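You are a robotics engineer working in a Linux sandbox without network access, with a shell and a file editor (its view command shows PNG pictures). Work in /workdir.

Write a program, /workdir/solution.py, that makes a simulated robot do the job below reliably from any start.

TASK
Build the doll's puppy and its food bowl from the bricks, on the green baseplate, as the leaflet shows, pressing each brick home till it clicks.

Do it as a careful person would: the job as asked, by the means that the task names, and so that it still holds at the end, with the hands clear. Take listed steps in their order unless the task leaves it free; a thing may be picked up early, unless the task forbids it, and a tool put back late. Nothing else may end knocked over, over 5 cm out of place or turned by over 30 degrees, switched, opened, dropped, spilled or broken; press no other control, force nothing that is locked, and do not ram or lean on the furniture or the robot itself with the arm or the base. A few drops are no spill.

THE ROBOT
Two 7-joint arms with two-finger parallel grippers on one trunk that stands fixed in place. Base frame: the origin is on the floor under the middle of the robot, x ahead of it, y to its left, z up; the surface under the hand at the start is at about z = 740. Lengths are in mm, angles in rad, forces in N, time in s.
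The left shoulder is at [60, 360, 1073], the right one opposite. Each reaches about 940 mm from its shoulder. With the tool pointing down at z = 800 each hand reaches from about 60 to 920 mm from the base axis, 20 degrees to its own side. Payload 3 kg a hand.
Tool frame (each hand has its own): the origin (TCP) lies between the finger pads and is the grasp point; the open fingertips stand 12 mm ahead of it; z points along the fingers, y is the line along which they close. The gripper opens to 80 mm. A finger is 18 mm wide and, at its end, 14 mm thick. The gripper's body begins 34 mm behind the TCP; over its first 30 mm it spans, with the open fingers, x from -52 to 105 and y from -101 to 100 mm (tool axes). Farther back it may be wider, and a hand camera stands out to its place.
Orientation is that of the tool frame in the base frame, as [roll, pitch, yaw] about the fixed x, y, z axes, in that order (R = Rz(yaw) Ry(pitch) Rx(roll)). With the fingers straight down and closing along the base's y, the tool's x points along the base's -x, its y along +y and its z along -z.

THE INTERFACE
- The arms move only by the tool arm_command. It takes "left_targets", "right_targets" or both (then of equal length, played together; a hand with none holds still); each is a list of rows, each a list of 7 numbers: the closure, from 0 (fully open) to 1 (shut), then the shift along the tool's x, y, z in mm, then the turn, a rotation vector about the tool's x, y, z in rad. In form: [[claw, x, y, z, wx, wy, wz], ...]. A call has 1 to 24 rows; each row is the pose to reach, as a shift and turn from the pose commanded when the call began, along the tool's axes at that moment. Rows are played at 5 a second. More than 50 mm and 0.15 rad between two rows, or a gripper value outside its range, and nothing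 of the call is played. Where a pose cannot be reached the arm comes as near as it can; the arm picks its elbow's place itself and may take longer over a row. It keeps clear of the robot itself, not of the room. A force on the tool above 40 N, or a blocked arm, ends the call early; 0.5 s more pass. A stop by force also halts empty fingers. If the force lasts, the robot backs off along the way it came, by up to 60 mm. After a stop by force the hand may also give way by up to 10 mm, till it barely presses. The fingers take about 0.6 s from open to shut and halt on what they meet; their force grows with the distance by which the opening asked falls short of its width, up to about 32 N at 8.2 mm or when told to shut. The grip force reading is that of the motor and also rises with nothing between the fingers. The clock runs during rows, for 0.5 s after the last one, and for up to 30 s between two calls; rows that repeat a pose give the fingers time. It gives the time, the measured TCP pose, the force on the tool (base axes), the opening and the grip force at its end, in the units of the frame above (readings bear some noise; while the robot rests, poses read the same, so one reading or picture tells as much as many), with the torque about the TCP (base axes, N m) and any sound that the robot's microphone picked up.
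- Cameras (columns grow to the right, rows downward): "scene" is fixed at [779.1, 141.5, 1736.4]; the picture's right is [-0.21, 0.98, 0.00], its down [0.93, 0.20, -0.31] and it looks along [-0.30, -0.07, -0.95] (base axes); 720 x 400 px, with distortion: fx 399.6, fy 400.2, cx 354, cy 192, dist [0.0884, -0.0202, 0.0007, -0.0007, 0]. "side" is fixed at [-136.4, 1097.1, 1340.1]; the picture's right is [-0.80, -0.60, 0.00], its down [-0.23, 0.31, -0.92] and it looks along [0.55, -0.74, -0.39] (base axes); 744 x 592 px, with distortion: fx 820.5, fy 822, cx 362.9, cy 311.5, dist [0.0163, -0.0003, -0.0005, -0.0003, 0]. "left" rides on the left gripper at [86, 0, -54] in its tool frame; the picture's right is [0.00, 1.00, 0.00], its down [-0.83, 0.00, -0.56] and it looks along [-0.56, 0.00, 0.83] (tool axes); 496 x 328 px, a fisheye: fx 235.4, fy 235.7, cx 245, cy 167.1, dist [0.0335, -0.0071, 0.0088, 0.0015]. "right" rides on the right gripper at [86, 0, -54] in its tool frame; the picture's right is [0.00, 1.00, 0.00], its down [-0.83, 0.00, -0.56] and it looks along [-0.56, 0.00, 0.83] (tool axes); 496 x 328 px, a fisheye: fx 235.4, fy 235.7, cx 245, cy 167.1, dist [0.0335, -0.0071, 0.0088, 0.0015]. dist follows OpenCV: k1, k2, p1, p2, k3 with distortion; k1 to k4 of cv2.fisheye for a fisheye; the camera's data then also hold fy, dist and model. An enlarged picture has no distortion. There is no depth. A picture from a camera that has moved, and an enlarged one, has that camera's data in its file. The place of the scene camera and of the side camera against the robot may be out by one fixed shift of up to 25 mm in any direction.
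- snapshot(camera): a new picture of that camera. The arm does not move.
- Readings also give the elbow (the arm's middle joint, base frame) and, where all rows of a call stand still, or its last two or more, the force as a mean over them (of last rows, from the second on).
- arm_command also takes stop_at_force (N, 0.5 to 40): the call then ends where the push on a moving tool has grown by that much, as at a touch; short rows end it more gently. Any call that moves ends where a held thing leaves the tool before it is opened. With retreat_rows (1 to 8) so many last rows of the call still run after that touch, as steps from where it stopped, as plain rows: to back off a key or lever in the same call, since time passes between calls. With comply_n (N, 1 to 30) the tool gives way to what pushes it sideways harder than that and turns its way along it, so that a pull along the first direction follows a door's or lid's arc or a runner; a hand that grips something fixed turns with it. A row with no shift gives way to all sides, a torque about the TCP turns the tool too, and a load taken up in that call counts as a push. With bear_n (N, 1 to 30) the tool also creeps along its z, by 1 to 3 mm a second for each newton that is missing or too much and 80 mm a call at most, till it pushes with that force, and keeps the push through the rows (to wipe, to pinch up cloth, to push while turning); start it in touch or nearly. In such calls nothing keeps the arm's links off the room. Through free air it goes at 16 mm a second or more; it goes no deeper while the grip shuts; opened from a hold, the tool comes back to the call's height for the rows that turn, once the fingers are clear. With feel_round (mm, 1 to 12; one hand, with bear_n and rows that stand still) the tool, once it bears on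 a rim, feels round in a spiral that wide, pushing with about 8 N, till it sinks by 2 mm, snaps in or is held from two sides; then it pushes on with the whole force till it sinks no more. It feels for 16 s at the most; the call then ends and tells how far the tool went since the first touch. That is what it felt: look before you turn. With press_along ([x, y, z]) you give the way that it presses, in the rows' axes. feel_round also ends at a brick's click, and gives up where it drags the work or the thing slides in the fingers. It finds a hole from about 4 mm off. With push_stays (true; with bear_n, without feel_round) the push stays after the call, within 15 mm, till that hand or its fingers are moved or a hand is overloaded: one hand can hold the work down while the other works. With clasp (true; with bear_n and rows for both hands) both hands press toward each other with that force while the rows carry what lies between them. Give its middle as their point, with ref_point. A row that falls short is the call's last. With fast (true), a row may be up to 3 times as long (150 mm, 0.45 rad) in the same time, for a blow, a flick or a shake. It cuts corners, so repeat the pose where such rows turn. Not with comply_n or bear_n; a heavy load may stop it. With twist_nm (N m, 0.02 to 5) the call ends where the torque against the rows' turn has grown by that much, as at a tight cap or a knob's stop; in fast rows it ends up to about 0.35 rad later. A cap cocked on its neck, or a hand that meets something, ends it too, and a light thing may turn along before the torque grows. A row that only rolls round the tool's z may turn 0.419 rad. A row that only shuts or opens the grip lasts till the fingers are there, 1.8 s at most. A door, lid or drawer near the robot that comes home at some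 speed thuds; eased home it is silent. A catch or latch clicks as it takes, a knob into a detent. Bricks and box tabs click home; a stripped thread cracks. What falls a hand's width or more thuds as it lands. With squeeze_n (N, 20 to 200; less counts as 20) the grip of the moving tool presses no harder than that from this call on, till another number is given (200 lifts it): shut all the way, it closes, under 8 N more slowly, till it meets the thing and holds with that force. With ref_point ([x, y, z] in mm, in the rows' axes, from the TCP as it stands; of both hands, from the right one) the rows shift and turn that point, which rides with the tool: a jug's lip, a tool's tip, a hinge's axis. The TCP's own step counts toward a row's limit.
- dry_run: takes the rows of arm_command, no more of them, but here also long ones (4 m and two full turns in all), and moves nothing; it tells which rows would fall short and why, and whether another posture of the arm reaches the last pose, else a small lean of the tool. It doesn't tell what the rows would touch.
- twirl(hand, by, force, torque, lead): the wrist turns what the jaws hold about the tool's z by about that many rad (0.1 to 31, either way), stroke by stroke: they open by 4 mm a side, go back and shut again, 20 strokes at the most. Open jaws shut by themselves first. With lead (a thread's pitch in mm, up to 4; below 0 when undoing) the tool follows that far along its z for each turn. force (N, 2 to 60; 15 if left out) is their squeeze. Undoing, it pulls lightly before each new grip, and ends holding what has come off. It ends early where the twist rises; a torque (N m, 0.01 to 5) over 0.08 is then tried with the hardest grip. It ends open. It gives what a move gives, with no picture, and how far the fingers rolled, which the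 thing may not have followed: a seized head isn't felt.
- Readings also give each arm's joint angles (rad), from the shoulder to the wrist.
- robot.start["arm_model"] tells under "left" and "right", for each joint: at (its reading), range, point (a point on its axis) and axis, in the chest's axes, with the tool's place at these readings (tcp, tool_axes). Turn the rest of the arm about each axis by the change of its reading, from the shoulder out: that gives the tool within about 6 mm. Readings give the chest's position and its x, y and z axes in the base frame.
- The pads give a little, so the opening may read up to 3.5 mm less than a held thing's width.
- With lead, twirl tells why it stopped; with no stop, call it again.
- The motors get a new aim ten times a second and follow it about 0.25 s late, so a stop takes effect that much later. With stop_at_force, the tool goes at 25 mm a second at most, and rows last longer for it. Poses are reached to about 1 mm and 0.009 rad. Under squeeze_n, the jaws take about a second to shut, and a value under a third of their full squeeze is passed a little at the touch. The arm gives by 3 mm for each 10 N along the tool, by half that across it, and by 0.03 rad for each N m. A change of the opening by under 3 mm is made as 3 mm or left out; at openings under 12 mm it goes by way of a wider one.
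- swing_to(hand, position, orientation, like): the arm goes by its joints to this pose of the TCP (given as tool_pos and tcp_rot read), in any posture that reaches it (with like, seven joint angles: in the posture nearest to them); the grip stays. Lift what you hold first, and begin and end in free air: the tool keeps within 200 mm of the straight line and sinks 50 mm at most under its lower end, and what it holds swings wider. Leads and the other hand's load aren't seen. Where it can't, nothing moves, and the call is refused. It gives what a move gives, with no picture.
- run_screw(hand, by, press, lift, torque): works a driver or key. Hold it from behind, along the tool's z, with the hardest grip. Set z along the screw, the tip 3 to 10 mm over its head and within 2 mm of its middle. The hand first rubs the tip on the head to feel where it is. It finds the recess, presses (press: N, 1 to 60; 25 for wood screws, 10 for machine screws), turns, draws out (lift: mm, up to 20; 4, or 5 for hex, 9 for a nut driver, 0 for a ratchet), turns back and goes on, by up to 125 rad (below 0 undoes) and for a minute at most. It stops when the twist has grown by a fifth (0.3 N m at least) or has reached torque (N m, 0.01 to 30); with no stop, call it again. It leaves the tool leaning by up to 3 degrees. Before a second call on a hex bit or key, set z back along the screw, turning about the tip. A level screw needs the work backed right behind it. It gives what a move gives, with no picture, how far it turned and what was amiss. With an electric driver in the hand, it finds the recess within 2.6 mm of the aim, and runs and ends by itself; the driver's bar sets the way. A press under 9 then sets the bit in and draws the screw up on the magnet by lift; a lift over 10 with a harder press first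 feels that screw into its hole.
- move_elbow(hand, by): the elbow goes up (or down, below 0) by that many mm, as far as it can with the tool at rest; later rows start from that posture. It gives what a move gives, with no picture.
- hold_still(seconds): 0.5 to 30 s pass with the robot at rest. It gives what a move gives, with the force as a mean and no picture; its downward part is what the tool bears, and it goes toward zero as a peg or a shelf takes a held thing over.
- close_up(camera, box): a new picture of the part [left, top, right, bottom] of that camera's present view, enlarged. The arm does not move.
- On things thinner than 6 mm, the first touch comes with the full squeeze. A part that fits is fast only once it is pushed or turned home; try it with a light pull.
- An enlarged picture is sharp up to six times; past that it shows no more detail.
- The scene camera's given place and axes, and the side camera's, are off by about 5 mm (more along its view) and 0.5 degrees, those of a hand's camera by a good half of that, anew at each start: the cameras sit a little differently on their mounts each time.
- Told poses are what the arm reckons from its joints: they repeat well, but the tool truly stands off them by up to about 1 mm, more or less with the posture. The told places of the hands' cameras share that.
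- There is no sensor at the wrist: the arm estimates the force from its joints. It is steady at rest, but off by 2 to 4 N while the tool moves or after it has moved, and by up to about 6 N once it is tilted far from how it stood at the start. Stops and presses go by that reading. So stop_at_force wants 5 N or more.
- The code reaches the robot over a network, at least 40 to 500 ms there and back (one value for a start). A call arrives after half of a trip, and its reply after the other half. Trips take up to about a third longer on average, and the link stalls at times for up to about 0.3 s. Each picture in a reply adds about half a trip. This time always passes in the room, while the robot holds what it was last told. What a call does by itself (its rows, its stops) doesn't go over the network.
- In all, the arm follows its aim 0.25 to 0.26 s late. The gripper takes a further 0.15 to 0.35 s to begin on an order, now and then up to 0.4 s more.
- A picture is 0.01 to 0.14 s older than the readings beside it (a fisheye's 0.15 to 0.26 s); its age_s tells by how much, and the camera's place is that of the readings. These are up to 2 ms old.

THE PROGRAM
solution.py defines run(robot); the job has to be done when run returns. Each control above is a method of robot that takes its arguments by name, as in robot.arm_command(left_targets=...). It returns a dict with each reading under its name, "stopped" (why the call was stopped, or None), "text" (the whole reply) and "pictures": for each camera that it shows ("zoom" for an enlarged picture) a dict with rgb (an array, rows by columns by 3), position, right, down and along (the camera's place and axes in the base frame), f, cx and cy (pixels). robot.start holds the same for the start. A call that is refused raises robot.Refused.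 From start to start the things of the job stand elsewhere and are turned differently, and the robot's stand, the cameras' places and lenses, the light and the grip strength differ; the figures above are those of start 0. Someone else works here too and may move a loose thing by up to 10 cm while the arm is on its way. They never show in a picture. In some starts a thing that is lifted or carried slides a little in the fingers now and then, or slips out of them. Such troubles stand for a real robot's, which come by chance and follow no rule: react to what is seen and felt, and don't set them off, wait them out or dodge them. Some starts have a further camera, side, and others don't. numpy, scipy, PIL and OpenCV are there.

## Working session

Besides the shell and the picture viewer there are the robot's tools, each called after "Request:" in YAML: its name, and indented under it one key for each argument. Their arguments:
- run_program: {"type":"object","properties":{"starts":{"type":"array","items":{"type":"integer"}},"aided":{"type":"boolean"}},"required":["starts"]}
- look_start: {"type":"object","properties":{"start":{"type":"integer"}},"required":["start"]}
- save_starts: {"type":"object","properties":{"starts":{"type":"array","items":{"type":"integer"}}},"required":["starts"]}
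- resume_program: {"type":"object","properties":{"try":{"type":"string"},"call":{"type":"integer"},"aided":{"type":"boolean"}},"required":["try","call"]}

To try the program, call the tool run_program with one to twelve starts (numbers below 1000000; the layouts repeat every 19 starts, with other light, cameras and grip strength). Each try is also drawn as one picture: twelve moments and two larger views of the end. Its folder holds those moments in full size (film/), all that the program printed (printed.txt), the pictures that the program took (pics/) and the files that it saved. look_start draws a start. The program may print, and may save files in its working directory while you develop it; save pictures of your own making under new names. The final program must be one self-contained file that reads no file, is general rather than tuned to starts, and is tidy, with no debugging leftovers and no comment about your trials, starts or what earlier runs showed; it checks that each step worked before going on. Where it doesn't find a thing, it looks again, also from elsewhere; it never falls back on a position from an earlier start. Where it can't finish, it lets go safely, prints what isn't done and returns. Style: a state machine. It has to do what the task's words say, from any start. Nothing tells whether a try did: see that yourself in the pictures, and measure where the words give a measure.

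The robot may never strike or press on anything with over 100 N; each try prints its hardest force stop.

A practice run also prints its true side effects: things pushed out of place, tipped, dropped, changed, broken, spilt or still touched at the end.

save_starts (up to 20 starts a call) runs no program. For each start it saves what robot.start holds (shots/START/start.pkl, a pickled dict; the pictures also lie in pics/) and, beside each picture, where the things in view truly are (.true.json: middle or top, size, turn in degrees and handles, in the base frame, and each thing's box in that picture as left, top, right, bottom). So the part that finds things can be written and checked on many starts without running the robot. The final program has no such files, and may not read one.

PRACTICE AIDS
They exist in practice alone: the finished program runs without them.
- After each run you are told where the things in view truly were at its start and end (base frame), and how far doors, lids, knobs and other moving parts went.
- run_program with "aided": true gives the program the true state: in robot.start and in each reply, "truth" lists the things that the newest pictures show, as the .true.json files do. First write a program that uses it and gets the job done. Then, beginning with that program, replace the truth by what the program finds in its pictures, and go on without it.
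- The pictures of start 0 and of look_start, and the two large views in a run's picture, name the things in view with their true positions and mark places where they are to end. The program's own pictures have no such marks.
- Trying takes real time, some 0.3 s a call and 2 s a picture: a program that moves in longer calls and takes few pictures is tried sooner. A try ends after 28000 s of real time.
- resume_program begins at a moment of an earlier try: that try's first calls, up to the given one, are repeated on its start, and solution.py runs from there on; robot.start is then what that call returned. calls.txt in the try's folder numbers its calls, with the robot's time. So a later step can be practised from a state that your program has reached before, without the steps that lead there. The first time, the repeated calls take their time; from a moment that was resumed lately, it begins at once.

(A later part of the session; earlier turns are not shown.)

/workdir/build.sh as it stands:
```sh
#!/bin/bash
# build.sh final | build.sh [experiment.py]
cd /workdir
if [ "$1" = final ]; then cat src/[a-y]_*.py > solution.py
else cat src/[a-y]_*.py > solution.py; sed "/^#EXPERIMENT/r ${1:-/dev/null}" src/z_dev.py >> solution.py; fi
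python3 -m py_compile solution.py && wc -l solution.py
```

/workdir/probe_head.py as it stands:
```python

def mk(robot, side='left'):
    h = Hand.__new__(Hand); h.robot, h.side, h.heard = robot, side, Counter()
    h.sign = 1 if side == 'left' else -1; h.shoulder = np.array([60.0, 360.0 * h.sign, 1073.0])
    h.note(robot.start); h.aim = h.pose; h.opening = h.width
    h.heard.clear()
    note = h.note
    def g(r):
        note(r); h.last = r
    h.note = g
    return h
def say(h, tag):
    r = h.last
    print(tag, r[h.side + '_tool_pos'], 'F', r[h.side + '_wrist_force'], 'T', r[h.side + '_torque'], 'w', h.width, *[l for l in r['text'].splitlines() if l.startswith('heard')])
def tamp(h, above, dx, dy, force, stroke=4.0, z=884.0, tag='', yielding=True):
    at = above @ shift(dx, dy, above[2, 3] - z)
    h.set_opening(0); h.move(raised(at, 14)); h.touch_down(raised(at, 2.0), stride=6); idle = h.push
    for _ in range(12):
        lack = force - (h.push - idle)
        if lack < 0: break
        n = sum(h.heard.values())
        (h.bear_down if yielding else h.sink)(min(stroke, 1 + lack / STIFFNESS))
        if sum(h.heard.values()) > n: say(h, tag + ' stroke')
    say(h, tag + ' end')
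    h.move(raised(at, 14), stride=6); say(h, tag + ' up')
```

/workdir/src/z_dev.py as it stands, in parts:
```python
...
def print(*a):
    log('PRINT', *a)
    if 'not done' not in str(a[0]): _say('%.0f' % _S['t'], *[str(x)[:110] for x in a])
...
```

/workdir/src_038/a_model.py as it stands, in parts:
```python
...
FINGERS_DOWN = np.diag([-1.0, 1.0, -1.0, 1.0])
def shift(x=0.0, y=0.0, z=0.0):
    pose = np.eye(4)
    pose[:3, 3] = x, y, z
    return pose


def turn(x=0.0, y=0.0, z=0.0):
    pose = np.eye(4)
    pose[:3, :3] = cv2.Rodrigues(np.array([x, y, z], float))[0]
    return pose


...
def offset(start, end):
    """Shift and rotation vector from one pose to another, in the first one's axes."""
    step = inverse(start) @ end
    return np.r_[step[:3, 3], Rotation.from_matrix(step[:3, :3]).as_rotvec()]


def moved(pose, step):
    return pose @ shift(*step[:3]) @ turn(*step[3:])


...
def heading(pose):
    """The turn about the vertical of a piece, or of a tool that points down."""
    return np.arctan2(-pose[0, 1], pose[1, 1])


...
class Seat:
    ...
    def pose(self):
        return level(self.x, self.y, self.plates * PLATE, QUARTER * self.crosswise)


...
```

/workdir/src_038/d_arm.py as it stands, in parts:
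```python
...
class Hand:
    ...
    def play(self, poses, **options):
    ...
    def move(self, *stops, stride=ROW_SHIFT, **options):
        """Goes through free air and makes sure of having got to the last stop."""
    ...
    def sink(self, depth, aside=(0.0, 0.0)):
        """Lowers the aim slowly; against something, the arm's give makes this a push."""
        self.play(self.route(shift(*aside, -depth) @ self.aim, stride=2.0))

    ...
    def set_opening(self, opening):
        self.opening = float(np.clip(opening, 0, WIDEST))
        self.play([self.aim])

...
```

```bash
cd /workdir && cat > xp.py <<'E'
def run(robot):
    h = mk(robot)
    h.set_opening(0); say(h, 'grip')
    for k in range(5):
        h.sink(-4.0); say(h, 'lift')
    print(dict(h.heard))
    for c in ('side', 'scene', 'left'):
        try: robot.snapshot(camera=c)
        except Exception as e: print(c, e)
E
cat src/a_model.py src/b_vision.py src/c_finding.py src/c_strays.py src/d_arm.py src/e_planning.py src/f_builder.py probe_head.py xp.py > solution.py && python3 -m py_compile solution.py
```

```text
(no output)
```

Request:
resume_program:
  try: "039_start84"
  call: 722
  aided: true

```text
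start 84: the program ran to its end; ended at 1224 s after 9 calls; force stops 0; side effects: puppy is still touched; picture: runs/050_start84/film.png
truly, at the start (base frame, mm): green base plate middle [703.0, 174.0, 745.0], turned 174.0 degrees; white two-by-two brick middle [572.0, -162.0, 752.0], turned 76.0 degrees; white two-by-two brick middle [614.0, 272.0, 752.0], turned 71.0 degrees; orange two-by-two brick middle [584.0, 94.0, 752.0], turned -164.0 degrees; orange two-by-two brick middle [496.0, 85.0, 752.0], turned 109.0 degrees; blue two-by-two brick middle [735.0, 449.0, 752.0], turned 46.0 degrees; yellow two-by-two building tile middle [586.0, -330.0, 743.0], turned -126.0 degrees; white two-by-six building plate middle [622.0, 441.0, 745.0], turned 148.0 degrees; orange two-by-four brick middle [853.0, -199.0, 752.0], turned -73.0 degrees; white two-by-two brick middle [575.0, -58.0, 752.0], turned 156.0 degrees; brown two-by-two building tile middle [694.0, 334.0, 743.0], turned -16.0 degrees; orange two-by-two sloped brick middle [532.0, 374.0, 752.0], turned 126.0 degrees; red two-by-two building plate middle [666.0, -204.0, 745.0], turned 168.0 degrees; white two-by-three brick middle [615.0, 31.0, 752.0], turned -160.0 degrees; orange two-by-four building plate middle [691.0, -66.0, 745.0], turned -162.0 degrees; black one-by-two building tile middle [672.0, 271.0, 743.0], turned 126.0 degrees
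truly, at the end (base frame, mm): green base plate middle [700.0, 177.0, 763.0], turned 173.0 degrees; white two-by-two brick middle [685.0, 179.0, 821.0], turned 173.0 degrees; white two-by-two brick middle [748.0, 172.0, 776.0], turned 83.0 degrees; orange two-by-two brick middle [685.0, 179.0, 795.0], turned -97.0 degrees; orange two-by-two brick middle [748.0, 172.0, 795.0], turned -97.0 degrees; blue two-by-two brick middle [641.0, 217.0, 776.0], turned 173.0 degrees; yellow two-by-two building tile middle [641.0, 217.0, 787.0], turned -97.0 degrees; white two-by-six building plate middle [716.0, 175.0, 808.0], turned 173.0 degrees; orange two-by-four brick middle [732.0, 173.0, 821.0], turned -7.0 degrees; white two-by-two brick middle [684.0, 179.0, 776.0], turned -97.0 degrees; brown two-by-two building tile middle [717.0, 175.0, 832.0], turned -7.0 degrees; orange two-by-two sloped brick middle [748.0, 171.0, 840.0], turned 173.0 degrees; red two-by-two building plate middle [685.0, 179.0, 834.0], turned -7.0 degrees; white two-by-three brick middle [677.0, 180.0, 847.0], turned -7.0 degrees; orange two-by-four building plate middle [685.0, 179.0, 859.0], turned -97.0 degrees; black one-by-two building tile middle [661.0, 182.0, 858.0], turned 83.0 degrees
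grip [686.0, 177.7, 878.6] F [1.3, -1.4, -0.2] T [0.31, 0.17, 0.32] w 30.7
lift [685.2, 177.8, 879.8] F [0.1, 0.2, -0.6] T [0.14, 0.03, 0.22] w 30.7
lift [685.1, 178.1, 884.3] F [-0.2, -1.7, -1.0] T [0.24, 0.02, 0.19] w 30.7
lift [685.0, 178.2, 889.2] F [-0.5, -1.4, -1.4] T [0.21, 0.04, 0.19] w 30.7
lift [685.1, 178.1, 892.5] F [0.1, -1.9, -3.5] T [0.45, 0.01, 0.28] w 30.7
lift [685.8, 178.0, 896.4] F [-1.0, -0.6, -2.1] T [0.12, 0.0, 0.24] w 30.7
{'click': 0, 'pop': 0}
```

```bash
cd /workdir && cat > xp.py <<'E'
def run(robot):
    h = mk(robot)
    h.set_opening(0); h.sink(-20.0)
    h.move(shift(600, 150, 1050) @ turn(z=heading(h.pose)) @ FINGERS_DOWN, stride=15); say(h, 'up')
    p = h.pose
    best = max((shift(*p[:3, 3]) @ turn(*(ax * 1.0)) @ shift(*-p[:3, 3]) @ p for ax in (np.array([0, -1.0, 0]),)), key=h.slack)
    for k in range(1, 9):
        q = shift(*p[:3, 3] + [0, 0, 15 * k]) @ turn(y=-0.3 * k) @ shift(*-p[:3, 3]) @ p
        step = offset(h.aim, q)
        try: h.play([moved(h.aim, step * f) for f in (0.25, 0.5, 0.75, 1, 1)])
        except Exception as e: print(e); break
        print(k, 'tool z', h.pose[:3, 2].round(2), dict(h.heard), [l for l in h.last['text'].splitlines() if l.startswith('heard')])
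    r = robot.arm_command(left_targets=[[1, 0, 0, 20 * (k % 2), 0, 0, 0] for k in range(1, 13)]); print([l for l in r['text'].splitlines() if l.startswith('heard')])
    robot.hold_still(seconds=2)
    for c in ('side', 'scene', 'left'):
        try: robot.snapshot(camera=c)
        except Exception as e: print(c, e)
E
cat src/a_model.py src/b_vision.py src/c_finding.py src/c_strays.py src/d_arm.py src/e_planning.py src/f_builder.py probe_head.py xp.py > solution.py && python3 -m py_compile solution.py
```

```text
(no output)
```

Request:
resume_program:
  try: "039_start84"
  call: 722
  aided: true

```text
start 84: the program ran to its end; ended at 1244 s after 16 calls; force stops 0; side effects: puppy is still touched; picture: runs/051_start84/film.png
truly, at the start (base frame, mm): green base plate middle [703.0, 174.0, 745.0], turned 174.0 degrees; white two-by-two brick middle [572.0, -162.0, 752.0], turned 76.0 degrees; white two-by-two brick middle [614.0, 272.0, 752.0], turned 71.0 degrees; orange two-by-two brick middle [584.0, 94.0, 752.0], turned -164.0 degrees; orange two-by-two brick middle [496.0, 85.0, 752.0], turned 109.0 degrees; blue two-by-two brick middle [735.0, 449.0, 752.0], turned 46.0 degrees; yellow two-by-two building tile middle [586.0, -330.0, 743.0], turned -126.0 degrees; white two-by-six building plate middle [622.0, 441.0, 745.0], turned 148.0 degrees; orange two-by-four brick middle [853.0, -199.0, 752.0], turned -73.0 degrees; white two-by-two brick middle [575.0, -58.0, 752.0], turned 156.0 degrees; brown two-by-two building tile middle [694.0, 334.0, 743.0], turned -16.0 degrees; orange two-by-two sloped brick middle [532.0, 374.0, 752.0], turned 126.0 degrees; red two-by-two building plate middle [666.0, -204.0, 745.0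], turned 168.0 degrees; white two-by-three brick middle [615.0, 31.0, 752.0], turned -160.0 degrees; orange two-by-four building plate middle [691.0, -66.0, 745.0], turned -162.0 degrees; black one-by-two building tile middle [672.0, 271.0, 743.0], turned 126.0 degrees
truly, at the end (base frame, mm): green base plate middle [683.0, 151.0, 1274.0], turned 9.0 degrees; white two-by-two brick middle [655.0, 152.0, 1222.0], turned 9.0 degrees; white two-by-two brick middle [640.0, 145.0, 1298.0], turned 95.0 degrees; orange two-by-two brick middle [672.0, 152.0, 1240.0], turned -85.0 degrees; orange two-by-two brick middle [627.0, 145.0, 1285.0], turned -85.0 degrees; blue two-by-two brick middle [717.0, 190.0, 1223.0], turned 9.0 degrees; yellow two-by-two building tile middle [710.0, 190.0, 1215.0], turned -85.0 degrees; white two-by-six building plate middle [641.0, 149.0, 1253.0], turned 9.0 degrees; orange two-by-four brick middle [620.0, 147.0, 1255.0], turned -171.0 degrees; white two-by-two brick middle [686.0, 153.0, 1254.0], turned -85.0 degrees; brown two-by-two building tile middle [624.0, 148.0, 1237.0], turned -171.0 degrees; orange two-by-two sloped brick middle [596.0, 145.0, 1253.0], turned 9.0 degrees; white two-by-three brick middle [642.0, 153.0, 1198.0], turned -171.0 degrees; orange two-by-four building plate middle [628.0, 152.0, 1194.0], turned -85.0 degrees; black one-by-two building tile middle [646.0, 154.0, 1179.0], turned 95.0 degrees; brown one-by-two brick middle [617.0, 175.0, 1187.0], turned -171.0 degrees
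up [600.6, 150.1, 1048.7] F [-0.1, -1.3, -2.5] T [0.27, 0.03, 0.08] w 30.7
1 tool z [ 0.29  0.   -0.96] {'click': 0, 'pop': 0} []
2 tool z [ 0.55  0.   -0.83] {'click': 0, 'pop': 0} []
3 tool z [ 0.78  0.   -0.63] {'click': 0, 'pop': 0} []
4 tool z [ 0.93  0.   -0.38] {'click': 0, 'pop': 0} []
5 tool z [ 1.    0.   -0.08] {'click': 0, 'pop': 0} []
6 tool z [0.98 0.   0.22] {'click': 0, 'pop': 0} []
7 tool z [0.87 0.   0.5 ] {'click': 0, 'pop': 0} []
8 tool z [0.68 0.01 0.73] {'click': 0, 'pop': 0} []
[]
```

Request:
run_program:
  starts: [1,2,8,15,18,0,3,5,9,12]
  aided: true

```text
start 1: the program ran to its end; ended at 1301 s after 838 calls; force stops 0; side effects: none; picture: runs/052_start1/film.png
truly, at the start (base frame, mm): green base plate middle [701.0, -99.0, 745.0], turned -91.0 degrees; white two-by-two brick middle [799.0, -195.0, 752.0], turned 95.0 degrees; white two-by-two brick middle [713.0, 384.0, 752.0], turned -94.0 degrees; orange two-by-two brick middle [590.0, 120.0, 752.0], turned -29.0 degrees; orange two-by-two brick middle [578.0, -89.0, 752.0], turned -51.0 degrees; blue two-by-two brick middle [615.0, 186.0, 752.0], turned 84.0 degrees; yellow two-by-two building tile middle [669.0, -218.0, 743.0], turned 57.0 degrees; white two-by-six building plate middle [789.0, 23.0, 745.0], turned 87.0 degrees; orange two-by-four brick middle [555.0, -387.0, 752.0], turned -165.0 degrees; white two-by-two brick middle [586.0, -229.0, 752.0], turned 7.0 degrees; brown two-by-two building tile middle [781.0, 309.0, 743.0], turned -21.0 degrees; orange two-by-two sloped brick middle [724.0, 151.0, 752.0], turned 95.0 degrees; red two-by-two building plate middle [503.0, 144.0, 745.0], turned 179.0 degrees; white two-by-three brick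 middle [712.0, 57.0, 752.0], turned -175.0 degrees; orange two-by-four building plate middle [505.0, -201.0, 745.0], turned 173.0 degrees; black one-by-two building tile middle [640.0, 53.0, 743.0], turned 41.0 degrees
truly, at the end (base frame, mm): green base plate middle [688.0, -105.0, 745.0], turned -91.0 degrees; white two-by-two brick middle [688.0, -121.0, 758.0], turned -1.0 degrees; white two-by-two brick middle [688.0, -121.0, 803.0], turned 179.0 degrees; orange two-by-two brick middle [688.0, -121.0, 854.0], turned 89.0 degrees; orange two-by-two brick middle [688.0, -121.0, 777.0], turned 89.0 degrees; blue two-by-two brick middle [655.0, -168.0, 758.0], turned -1.0 degrees; yellow two-by-two building tile middle [655.0, -168.0, 769.0], turned 179.0 degrees; white two-by-six building plate middle [688.0, -89.0, 790.0], turned -91.0 degrees; orange two-by-four brick middle [689.0, -73.0, 803.0], turned -91.0 degrees; white two-by-two brick middle [689.0, -57.0, 758.0], turned -91.0 degrees; brown two-by-two building tile middle [688.0, -89.0, 814.0], turned -91.0 degrees; orange two-by-two sloped brick middle [689.0, -57.0, 822.0], turned -91.0 degrees; red two-by-two building plate middle [688.0, -121.0, 816.0], turned 179.0 degrees; white two-by-three brick middle [688.0, -129.0, 829.0], turned -91.0 degrees; orange two-by-four building plate middle [688.0, -121.0, 841.0], turned 179.0 degrees; black one-by-two building tile middle [688.0, -145.0, 839.0], turned 179.0 degrees
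built 20 troubles 2 real 1339

start 2: the program ran to its end; ended at 1152 s after 861 calls; force stops 0; side effects: none; picture: runs/052_start2/film.png
truly, at the start (base frame, mm): green base plate middle [711.0, 8.0, 745.0], turned -90.0 degrees; white two-by-two brick middle [771.0, -171.0, 752.0], turned 79.0 degrees; white two-by-two brick middle [856.0, 62.0, 752.0], turned 59.0 degrees; orange two-by-two brick middle [536.0, 121.0, 752.0], turned -6.0 degrees; orange two-by-two brick middle [645.0, -354.0, 752.0], turned 25.0 degrees; blue two-by-two brick middle [781.0, 398.0, 752.0], turned 140.0 degrees; yellow two-by-two building tile middle [667.0, -114.0, 743.0], turned 8.0 degrees; white two-by-six building plate middle [717.0, 308.0, 745.0], turned 63.0 degrees; orange two-by-four brick middle [587.0, -282.0, 752.0], turned 122.0 degrees; white two-by-two brick middle [861.0, -340.0, 752.0], turned 163.0 degrees; brown two-by-two building tile middle [590.0, 309.0, 743.0], turned 139.0 degrees; orange two-by-two sloped brick middle [802.0, 146.0, 752.0], turned 32.0 degrees; red two-by-two building plate middle [608.0, -53.0, 745.0], turned 5.0 degrees; white two-by-three brick middle [539.0, 38.0, 752.0], turned -88.0 degrees; orange two-by-four building plate middle [835.0, -36.0, 745.0], turned 29.0 degrees; black one-by-two building tile middle [617.0, 211.0, 743.0], turned -18.0 degrees
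truly, at the end (base frame, mm): green base plate middle [698.0, 12.0, 745.0], turned -90.0 degrees; white two-by-two brick middle [698.0, 60.0, 758.0], turned 0.0 degrees; white two-by-two brick middle [699.0, -4.0, 803.0], turned 0.0 degrees; orange two-by-two brick middle [698.0, 60.0, 777.0], turned -180.0 degrees; orange two-by-two brick middle [699.0, -4.0, 854.0], turned -180.0 degrees; blue two-by-two brick middle [667.0, -52.0, 758.0], turned 0.0 degrees; yellow two-by-two building tile middle [667.0, -52.0, 769.0], turned -90.0 degrees; white two-by-six building plate middle [698.0, 28.0, 790.0], turned 90.0 degrees; orange two-by-four brick middle [698.0, 44.0, 803.0], turned 90.0 degrees; white two-by-two brick middle [699.0, -4.0, 758.0], turned -90.0 degrees; brown two-by-two building tile middle [698.0, 28.0, 814.0], turned 91.0 degrees; orange two-by-two sloped brick middle [698.0, 60.0, 822.0], turned -90.0 degrees; red two-by-two building plate middle [699.0, -4.0, 816.0], turned 90.0 degrees; white two-by-three brick middle [699.0, -12.0, 828.0], turned -90.0 degrees; orange two-by-four building plate middle [699.0, -4.0, 841.0], turned -180.0 degrees; black one-by-two building tile middle [699.0, -28.0, 839.0], turned 0.0 degrees
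built 20 troubles 3 real 1219

start 8: the program ran to its end; ended at 1077 s after 860 calls; force stops 0; side effects: none; picture: runs/052_start8/film.png
truly, at the start (base frame, mm): green base plate middle [703.0, 174.0, 745.0], turned 174.0 degrees; white two-by-two brick middle [572.0, -162.0, 752.0], turned 76.0 degrees; white two-by-two brick middle [614.0, 272.0, 752.0], turned 71.0 degrees; orange two-by-two brick middle [584.0, 94.0, 752.0], turned -164.0 degrees; orange two-by-two brick middle [496.0, 85.0, 752.0], turned 109.0 degrees; blue two-by-two brick middle [735.0, 449.0, 752.0], turned 46.0 degrees; yellow two-by-two building tile middle [586.0, -330.0, 743.0], turned -126.0 degrees; white two-by-six building plate middle [622.0, 441.0, 745.0], turned 148.0 degrees; orange two-by-four brick middle [853.0, -199.0, 752.0], turned -73.0 degrees; white two-by-two brick middle [575.0, -58.0, 752.0], turned 156.0 degrees; brown two-by-two building tile middle [694.0, 334.0, 743.0], turned -16.0 degrees; orange two-by-two sloped brick middle [532.0, 374.0, 752.0], turned 126.0 degrees; red two-by-two building plate middle [666.0, -204.0, 745.0], turned 168.0 degrees; white two-by-three brick middle [615.0, 31.0, 752.0], turned -160.0 degrees; orange two-by-four building plate middle [691.0, -66.0, 745.0], turned -162.0 degrees; black one-by-two building tile middle [672.0, 271.0, 743.0], turned 126.0 degrees
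truly, at the end (base frame, mm): green base plate middle [689.0, 183.0, 745.0], turned 173.0 degrees; white two-by-two brick middle [673.0, 185.0, 803.0], turned 173.0 degrees; white two-by-two brick middle [737.0, 177.0, 758.0], turned 173.0 degrees; orange two-by-two brick middle [673.0, 185.0, 777.0], turned -97.0 degrees; orange two-by-two brick middle [737.0, 177.0, 777.0], turned 173.0 degrees; blue two-by-two brick middle [629.0, 223.0, 758.0], turned 173.0 degrees; yellow two-by-two building tile middle [629.0, 223.0, 769.0], turned -97.0 degrees; white two-by-six building plate middle [705.0, 181.0, 790.0], turned 173.0 degrees; orange two-by-four brick middle [721.0, 180.0, 803.0], turned -7.0 degrees; white two-by-two brick middle [673.0, 185.0, 758.0], turned -97.0 degrees; brown two-by-two building tile middle [705.0, 181.0, 814.0], turned -7.0 degrees; orange two-by-two sloped brick middle [737.0, 178.0, 822.0], turned 173.0 degrees; red two-by-two building plate middle [673.0, 185.0, 816.0], turned -7.0 degrees; white two-by-three brick middle [665.0, 186.0, 829.0], turned -7.0 degrees; orange two-by-four building plate middle [673.0, 185.0, 841.0], turned 83.0 degrees; black one-by-two building tile middle [649.0, 188.0, 839.0], turned 83.0 degrees
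47 approach: the left hand was stopped in row 6 (left hand): the held thing left the tool; the commanded pose is 
70 HUNT white 2x2 brick at [649. 246.] pics 34.. -> [644.4 240.4 747.1 | 62.9] tilt 23 score 0.69
127 HUNT white 2x2 brick at [530.  10.] pics 38.. -> [529.3 10.2 740.0 | 150.1] tilt 0 score 0.77
built 20 troubles 4 real 1191

start 15: the program ran to its end; ended at 1134 s after 826 calls; force stops 0; side effects: none; picture: runs/052_start15/film.png
truly, at the start (base frame, mm): green base plate middle [650.0, 68.0, 745.0], turned 83.0 degrees; white two-by-two brick middle [514.0, -95.0, 752.0], turned -176.0 degrees; white two-by-two brick middle [631.0, 359.0, 752.0], turned 101.0 degrees; orange two-by-two brick middle [852.0, 261.0, 752.0], turned 155.0 degrees; orange two-by-two brick middle [762.0, -128.0, 752.0], turned 94.0 degrees; blue two-by-two brick middle [663.0, 201.0, 752.0], turned -153.0 degrees; yellow two-by-two building tile middle [591.0, -103.0, 743.0], turned 59.0 degrees; white two-by-six building plate middle [767.0, 326.0, 745.0], turned -169.0 degrees; orange two-by-four brick middle [766.0, 106.0, 752.0], turned -81.0 degrees; white two-by-two brick middle [518.0, 12.0, 752.0], turned 78.0 degrees; brown two-by-two building tile middle [646.0, 530.0, 743.0], turned -51.0 degrees; orange two-by-two sloped brick middle [547.0, 431.0, 752.0], turned -117.0 degrees; red two-by-two building plate middle [781.0, 234.0, 745.0], turned 144.0 degrees; white two-by-three brick middle [872.0, 372.0, 752.0], turned -178.0 degrees; orange two-by-four building plate middle [750.0, -20.0, 745.0], turned 110.0 degrees; black one-by-two building tile middle [608.0, 259.0, 743.0], turned 116.0 degrees
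truly, at the end (base frame, mm): green base plate middle [636.0, 74.0, 745.0], turned 83.0 degrees; white two-by-two brick middle [634.0, 58.0, 758.0], turned 83.0 degrees; white two-by-two brick middle [634.0, 58.0, 803.0], turned 83.0 degrees; orange two-by-two brick middle [634.0, 58.0, 854.0], turned -7.0 degrees; orange two-by-two brick middle [634.0, 58.0, 777.0], turned -7.0 degrees; blue two-by-two brick middle [597.0, 14.0, 758.0], turned 83.0 degrees; yellow two-by-two building tile middle [597.0, 14.0, 769.0], turned 173.0 degrees; white two-by-six building plate middle [638.0, 90.0, 790.0], turned 83.0 degrees; orange two-by-four brick middle [640.0, 105.0, 803.0], turned 83.0 degrees; white two-by-two brick middle [642.0, 121.0, 758.0], turned 173.0 degrees; brown two-by-two building tile middle [638.0, 90.0, 814.0], turned -97.0 degrees; orange two-by-two sloped brick middle [642.0, 121.0, 822.0], turned -97.0 degrees; red two-by-two building plate middle [634.0, 58.0, 816.0], turned 83.0 degrees; white two-by-three brick middle [633.0, 50.0, 829.0], turned 83.0 degrees; orange two-by-four building plate middle [634.0, 58.0, 867.0], turned 173.0 degrees; black one-by-two building tile middle [631.0, 34.0, 839.0], turned -7.0 degrees
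built 20 troubles 1 real 1219

start 18: the program ran to its end; ended at 1702 s after 995 calls; force stops 0; side effects: none; picture: runs/052_start18/film.png
truly, at the start (base frame, mm): green base plate middle [692.0, 90.0, 745.0], turned -97.0 degrees; white two-by-two brick middle [653.0, -282.0, 752.0], turned -2.0 degrees; white two-by-two brick middle [656.0, 219.0, 752.0], turned 70.0 degrees; orange two-by-two brick middle [599.0, 427.0, 752.0], turned 169.0 degrees; orange two-by-two brick middle [658.0, -57.0, 752.0], turned -6.0 degrees; blue two-by-two brick middle [784.0, 162.0, 752.0], turned -103.0 degrees; yellow two-by-two building tile middle [840.0, 65.0, 743.0], turned 75.0 degrees; white two-by-six building plate middle [667.0, 393.0, 745.0], turned -75.0 degrees; orange two-by-four brick middle [563.0, -40.0, 752.0], turned -60.0 degrees; white two-by-two brick middle [570.0, -163.0, 752.0], turned -122.0 degrees; brown two-by-two building tile middle [938.0, 336.0, 743.0], turned -169.0 degrees; orange two-by-two sloped brick middle [794.0, 221.0, 752.0], turned 134.0 degrees; red two-by-two building plate middle [778.0, -242.0, 745.0], turned 39.0 degrees; white two-by-three brick middle [559.0, 102.0, 752.0], turned 75.0 degrees; orange two-by-four building plate middle [812.0, -162.0, 745.0], turned -35.0 degrees; black one-by-two building tile middle [549.0, 400.0, 743.0], turned 39.0 degrees
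truly, at the end (base frame, mm): green base plate middle [673.0, 95.0, 745.0], turned -95.0 degrees; white two-by-two brick middle [671.0, 79.0, 803.0], turned -5.0 degrees; white two-by-two brick middle [677.0, 143.0, 758.0], turned 85.0 degrees; orange two-by-two brick middle [671.0, 79.0, 854.0], turned -5.0 degrees; orange two-by-two brick middle [677.0, 143.0, 777.0], turned 85.0 degrees; blue two-by-two brick middle [635.0, 34.0, 758.0], turned 85.0 degrees; yellow two-by-two building tile middle [635.0, 34.0, 769.0], turned 175.0 degrees; white two-by-six building plate middle [674.0, 111.0, 790.0], turned -95.0 degrees; orange two-by-four brick middle [676.0, 127.0, 803.0], turned -95.0 degrees; white two-by-two brick middle [671.0, 79.0, 758.0], turned -5.0 degrees; brown two-by-two building tile middle [674.0, 111.0, 814.0], turned 175.0 degrees; orange two-by-two sloped brick middle [677.0, 143.0, 822.0], turned -95.0 degrees; red two-by-two building plate middle [671.0, 79.0, 816.0], turned 85.0 degrees; white two-by-three brick middle [671.0, 71.0, 828.0], turned -95.0 degrees; orange two-by-four building plate middle [671.0, 79.0, 841.0], turned -5.0 degrees; black one-by-two building tile middle [669.0, 55.0, 839.0], turned -5.0 degrees
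67 approach: the left hand was stopped in row 17 (left hand): the held thing left the tool; the commanded pose is
100 HUNT white 2x2 brick at [704. 240.] pics 34.. -> [702.0 234.7 764.2 | 58.2] tilt 179 score 0.70
160 HUNT white 2x2 brick at [577. 302.] pics 38.. -> [577.0 301.8 756.8 | -171.8] tilt 90 score 0.50
246 HUNT white 2x2 brick at [686. 239.] pics 42.. -> [687.7 240.8 740.0 | 120.5] tilt 0 score 0.66
365 approach: the left hand was stopped in row 8 (left hand): the held thing left the tool; the commanded pose is 
built 20 troubles 9 real 1677

start 0: the program ran to its end; ended at 1296 s after 888 calls; force stops 0; side effects: none; picture: runs/052_start0/film.png
truly, at the start (base frame, mm): green base plate middle [515.0, -1.0, 745.0], turned -92.0 degrees; white two-by-two brick middle [478.0, -201.0, 752.0], turned -103.0 degrees; white two-by-two brick middle [554.0, 225.0, 752.0], turned -82.0 degrees; orange two-by-two brick middle [575.0, 158.0, 752.0], turned 146.0 degrees; orange two-by-two brick middle [628.0, -25.0, 752.0], turned 45.0 degrees; blue two-by-two brick middle [697.0, 10.0, 752.0], turned 172.0 degrees; yellow two-by-two building tile middle [678.0, -105.0, 743.0], turned 102.0 degrees; white two-by-six building plate middle [660.0, 362.0, 745.0], turned -41.0 degrees; orange two-by-four brick middle [568.0, -157.0, 752.0], turned 1.0 degrees; white two-by-two brick middle [426.0, -96.0, 752.0], turned -166.0 degrees; brown two-by-two building tile middle [531.0, 363.0, 743.0], turned 177.0 degrees; orange two-by-two sloped brick middle [515.0, 283.0, 752.0], turned -138.0 degrees; red two-by-two building plate middle [400.0, 18.0, 745.0], turned -73.0 degrees; white two-by-three brick middle [708.0, 95.0, 752.0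], turned -91.0 degrees; orange two-by-four building plate middle [453.0, 204.0, 745.0], turned -159.0 degrees; black one-by-two building tile middle [712.0, 473.0, 743.0], turned 57.0 degrees
truly, at the end (base frame, mm): green base plate middle [503.0, -1.0, 745.0], turned -92.0 degrees; white two-by-two brick middle [503.0, -17.0, 758.0], turned -2.0 degrees; white two-by-two brick middle [503.0, -17.0, 803.0], turned -92.0 degrees; orange two-by-two brick middle [505.0, 47.0, 777.0], turned -2.0 degrees; orange two-by-two brick middle [504.0, -17.0, 854.0], turned -92.0 degrees; blue two-by-two brick middle [469.0, -64.0, 758.0], turned 88.0 degrees; yellow two-by-two building tile middle [469.0, -64.0, 769.0], turned -92.0 degrees; white two-by-six building plate middle [504.0, 15.0, 790.0], turned -92.0 degrees; orange two-by-four brick middle [504.0, 31.0, 803.0], turned 88.0 degrees; white two-by-two brick middle [504.0, 47.0, 758.0], turned -2.0 degrees; brown two-by-two building tile middle [504.0, 15.0, 814.0], turned 88.0 degrees; orange two-by-two sloped brick middle [505.0, 47.0, 822.0], turned -92.0 degrees; red two-by-two building plate middle [503.0, -17.0, 816.0], turned 178.0 degrees; white two-by-three brick middle [503.0, -25.0, 829.0], turned 88.0 degrees; orange two-by-four building plate middle [504.0, -17.0, 841.0], turned 178.0 degrees; black one-by-two building tile middle [503.0, -41.0, 839.0], turned -2.0 degrees
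built 20 troubles 0 real 1430

start 3: the program ran to its end; ended at 1459 s after 891 calls; force stops 0; side effects: none; picture: runs/052_start3/film.png
truly, at the start (base frame, mm): green base plate middle [561.0, 52.0, 745.0], turned -89.0 degrees; white two-by-two brick middle [616.0, -234.0, 752.0], turned 124.0 degrees; white two-by-two brick middle [600.0, 182.0, 752.0], turned 162.0 degrees; orange two-by-two brick middle [522.0, 326.0, 752.0], turned -83.0 degrees; orange two-by-two brick middle [467.0, -295.0, 752.0], turned 120.0 degrees; blue two-by-two brick middle [411.0, 144.0, 752.0], turned 130.0 degrees; yellow two-by-two building tile middle [393.0, 79.0, 743.0], turned 33.0 degrees; white two-by-six building plate middle [590.0, 416.0, 745.0], turned 50.0 degrees; orange two-by-four brick middle [466.0, -165.0, 752.0], turned 170.0 degrees; white two-by-two brick middle [428.0, -25.0, 752.0], turned 88.0 degrees; brown two-by-two building tile middle [537.0, 209.0, 743.0], turned -69.0 degrees; orange two-by-two sloped brick middle [402.0, 260.0, 752.0], turned 163.0 degrees; red two-by-two building plate middle [456.0, -239.0, 745.0], turned -92.0 degrees; white two-by-three brick middle [364.0, 404.0, 752.0], turned -78.0 degrees; orange two-by-four building plate middle [654.0, -117.0, 745.0], turned -95.0 degrees; black one-by-two building tile middle [474.0, 254.0, 743.0], turned -171.0 degrees
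truly, at the end (base frame, mm): green base plate middle [542.0, 49.0, 745.0], turned -87.0 degrees; white two-by-two brick middle [542.0, 65.0, 758.0], turned -177.0 degrees; white two-by-two brick middle [542.0, 65.0, 803.0], turned -177.0 degrees; orange two-by-two brick middle [542.0, 65.0, 777.0], turned 3.0 degrees; orange two-by-two brick middle [542.0, 66.0, 854.0], turned -177.0 degrees; blue two-by-two brick middle [571.0, 115.0, 758.0], turned -177.0 degrees; yellow two-by-two building tile middle [571.0, 115.0, 769.0], turned 93.0 degrees; white two-by-six building plate middle [543.0, 33.0, 790.0], turned -87.0 degrees; orange two-by-four brick middle [544.0, 17.0, 803.0], turned -87.0 degrees; white two-by-two brick middle [545.0, 1.0, 758.0], turned -177.0 degrees; brown two-by-two building tile middle [544.0, 33.0, 814.0], turned -87.0 degrees; orange two-by-two sloped brick middle [545.0, 1.0, 822.0], turned 93.0 degrees; red two-by-two building plate middle [542.0, 65.0, 816.0], turned -87.0 degrees; white two-by-three brick middle [541.0, 74.0, 828.0], turned 93.0 degrees; orange two-by-four building plate middle [542.0, 66.0, 867.0], turned 3.0 degrees; black one-by-two building tile middle [540.0, 90.0, 839.0], turned -177.0 degrees
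built 20 troubles 1 real 1452

start 5: the program ran to its end; ended at 1234 s after 845 calls; force stops 0; side effects: none; picture: runs/052_start5/film.png
truly, at the start (base frame, mm): green base plate middle [579.0, -84.0, 745.0], turned -92.0 degrees; white two-by-two brick middle [480.0, -321.0, 752.0], turned 12.0 degrees; white two-by-two brick middle [513.0, 110.0, 752.0], turned 133.0 degrees; orange two-by-two brick middle [700.0, -58.0, 752.0], turned 170.0 degrees; orange two-by-two brick middle [610.0, -325.0, 752.0], turned -112.0 degrees; blue two-by-two brick middle [723.0, 328.0, 752.0], turned 64.0 degrees; yellow two-by-two building tile middle [695.0, -308.0, 743.0], turned -28.0 degrees; white two-by-six building plate middle [666.0, 206.0, 745.0], turned -104.0 degrees; orange two-by-four brick middle [566.0, 49.0, 752.0], turned 14.0 degrees; white two-by-two brick middle [626.0, -426.0, 752.0], turned 161.0 degrees; brown two-by-two building tile middle [447.0, 167.0, 743.0], turned -165.0 degrees; orange two-by-two sloped brick middle [467.0, 19.0, 752.0], turned -146.0 degrees; red two-by-two building plate middle [520.0, -487.0, 745.0], turned 72.0 degrees; white two-by-three brick middle [583.0, -227.0, 752.0], turned 15.0 degrees; orange two-by-four building plate middle [720.0, -192.0, 745.0], turned -25.0 degrees; black one-by-two building tile middle [450.0, 85.0, 743.0], turned -3.0 degrees
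truly, at the end (base frame, mm): green base plate middle [562.0, -79.0, 745.0], turned -90.0 degrees; white two-by-two brick middle [562.0, -31.0, 758.0], turned 180.0 degrees; white two-by-two brick middle [562.0, -95.0, 758.0], turned 0.0 degrees; orange two-by-two brick middle [562.0, -95.0, 854.0], turned 0.0 degrees; orange two-by-two brick middle [562.0, -95.0, 777.0], turned 0.0 degrees; blue two-by-two brick middle [530.0, -143.0, 758.0], turned -90.0 degrees; yellow two-by-two building tile middle [530.0, -143.0, 769.0], turned 180.0 degrees; white two-by-six building plate middle [562.0, -63.0, 790.0], turned -90.0 degrees; orange two-by-four brick middle [562.0, -47.0, 803.0], turned -90.0 degrees; white two-by-two brick middle [562.0, -95.0, 803.0], turned 180.0 degrees; brown two-by-two building tile middle [562.0, -63.0, 814.0], turned 180.0 degrees; orange two-by-two sloped brick middle [562.0, -31.0, 822.0], turned -90.0 degrees; red two-by-two building plate middle [562.0, -95.0, 816.0], turned 90.0 degrees; white two-by-three brick middle [562.0, -103.0, 829.0], turned -90.0 degrees; orange two-by-four building plate middle [562.0, -95.0, 867.0], turned 180.0 degrees; black one-by-two building tile middle [561.0, -119.0, 839.0], turned 0.0 degrees
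92 reach: the white 2x2 brick is not where it was
built 20 troubles 1 real 1301

start 9: the program ran to its end; ended at 1291 s after 891 calls; force stops 0; side effects: none; picture: runs/052_start9/film.png
truly, at the start (base frame, mm): green base plate middle [620.0, 115.0, 745.0], turned 8.0 degrees; white two-by-two brick middle [718.0, -218.0, 752.0], turned 48.0 degrees; white two-by-two brick middle [612.0, 299.0, 752.0], turned -117.0 degrees; orange two-by-two brick middle [681.0, 267.0, 752.0], turned -10.0 degrees; orange two-by-two brick middle [567.0, -80.0, 752.0], turned 83.0 degrees; blue two-by-two brick middle [673.0, -57.0, 752.0], turned 39.0 degrees; yellow two-by-two building tile middle [497.0, 61.0, 743.0], turned 113.0 degrees; white two-by-six building plate middle [742.0, 313.0, 745.0], turned -91.0 degrees; orange two-by-four brick middle [724.0, -132.0, 752.0], turned -58.0 degrees; white two-by-two brick middle [781.0, -35.0, 752.0], turned -74.0 degrees; brown two-by-two building tile middle [540.0, 490.0, 743.0], turned -84.0 degrees; orange two-by-two sloped brick middle [766.0, 146.0, 752.0], turned -87.0 degrees; red two-by-two building plate middle [505.0, -285.0, 745.0], turned 179.0 degrees; white two-by-three brick middle [647.0, 21.0, 752.0], turned 179.0 degrees; orange two-by-four building plate middle [769.0, 71.0, 745.0], turned -103.0 degrees; black one-by-two building tile middle [492.0, 337.0, 743.0], turned 25.0 degrees
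truly, at the end (base frame, mm): green base plate middle [605.0, 121.0, 745.0], turned 9.0 degrees; white two-by-two brick middle [589.0, 118.0, 758.0], turned -171.0 degrees; white two-by-two brick middle [652.0, 128.0, 758.0], turned -81.0 degrees; orange two-by-two brick middle [652.0, 128.0, 777.0], turned 9.0 degrees; orange two-by-two brick middle [589.0, 118.0, 777.0], turned -171.0 degrees; blue two-by-two brick middle [537.0, 143.0, 758.0], turned -171.0 degrees; yellow two-by-two building tile middle [537.0, 143.0, 769.0], turned -81.0 degrees; white two-by-six building plate middle [621.0, 123.0, 790.0], turned 9.0 degrees; orange two-by-four brick middle [636.0, 126.0, 803.0], turned 9.0 degrees; white two-by-two brick middle [589.0, 118.0, 803.0], turned 99.0 degrees; brown two-by-two building tile middle [621.0, 123.0, 814.0], turned 9.0 degrees; orange two-by-two sloped brick middle [652.0, 128.0, 822.0], turned -171.0 degrees; red two-by-two building plate middle [589.0, 118.0, 816.0], turned -81.0 degrees; white two-by-three brick middle [581.0, 117.0, 829.0], turned -171.0 degrees; orange two-by-four building plate middle [589.0, 118.0, 841.0], turned -81.0 degrees; black one-by-two building tile middle [565.0, 114.0, 839.0], turned 99.0 degrees
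built 20 troubles 4 real 1346

start 12: the program ran to its end; ended at 1243 s after 908 calls; force stops 0; side effects: none; picture: runs/052_start12/film.png
truly, at the start (base frame, mm): green base plate middle [532.0, 93.0, 745.0], turned 83.0 degrees; white two-by-two brick middle [604.0, -152.0, 752.0], turned -57.0 degrees; white two-by-two brick middle [485.0, 265.0, 752.0], turned 6.0 degrees; orange two-by-two brick middle [432.0, 467.0, 752.0], turned 30.0 degrees; orange two-by-two brick middle [686.0, 122.0, 752.0], turned -31.0 degrees; blue two-by-two brick middle [711.0, -19.0, 752.0], turned -5.0 degrees; yellow two-by-two building tile middle [410.0, -227.0, 743.0], turned -34.0 degrees; white two-by-six building plate middle [525.0, 418.0, 745.0], turned -138.0 degrees; orange two-by-four brick middle [508.0, -265.0, 752.0], turned -6.0 degrees; white two-by-two brick middle [580.0, -229.0, 752.0], turned -85.0 degrees; brown two-by-two building tile middle [429.0, 219.0, 743.0], turned 135.0 degrees; orange two-by-two sloped brick middle [630.0, 155.0, 752.0], turned -90.0 degrees; red two-by-two building plate middle [499.0, -144.0, 745.0], turned -131.0 degrees; white two-by-three brick middle [492.0, -43.0, 752.0], turned -131.0 degrees; orange two-by-four building plate middle [611.0, -76.0, 745.0], turned -168.0 degrees; black one-by-two building tile middle [690.0, 267.0, 743.0], turned 83.0 degrees
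truly, at the end (base frame, mm): green base plate middle [519.0, 82.0, 745.0], turned 82.0 degrees; white two-by-two brick middle [517.0, 66.0, 758.0], turned 82.0 degrees; white two-by-two brick middle [525.0, 130.0, 758.0], turned -98.0 degrees; orange two-by-two brick middle [517.0, 66.0, 854.0], turned -98.0 degrees; orange two-by-two brick middle [517.0, 66.0, 777.0], turned 172.0 degrees; blue two-by-two brick middle [479.0, 23.0, 758.0], turned -8.0 degrees; yellow two-by-two building tile middle [479.0, 23.0, 769.0], turned 82.0 degrees; white two-by-six building plate middle [521.0, 98.0, 790.0], turned 82.0 degrees; orange two-by-four brick middle [523.0, 114.0, 803.0], turned 82.0 degrees; white two-by-two brick middle [517.0, 66.0, 803.0], turned -98.0 degrees; brown two-by-two building tile middle [521.0, 98.0, 814.0], turned 82.0 degrees; orange two-by-two sloped brick middle [525.0, 130.0, 822.0], turned -98.0 degrees; red two-by-two building plate middle [517.0, 66.0, 816.0], turned -98.0 degrees; white two-by-three brick middle [516.0, 58.0, 829.0], turned -98.0 degrees; orange two-by-four building plate middle [517.0, 66.0, 841.0], turned 172.0 degrees; black one-by-two building tile middle [514.0, 43.0, 839.0], turned -7.0 degrees
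208 approach: the right hand was stopped in row 24 (right hand): the held thing left the tool; the commanded pose 
241 HUNT blue 2x2 brick at [564.  20.] pics 74.. -> [559.0 15.8 750.2 | -59.0] tilt 1 score 0.74
305 HUNT blue 2x2 brick at [441. -10.] pics 78.. -> [441.4 -10.0 740.0 | 164.9] tilt 0 score 0.76
built 20 troubles 3 real 1329
```

```bash
cd /workdir && ./build.sh final && cp solution.py final_053.py && rm -rf src_053 && cp -r src src_053 && awk 'length > 120' solution.py | wc -l && python3 -m pyflakes solution.py 2>&1 | head
```

```text
2203 solution.py
0
python3.13: No module named pyflakes
```

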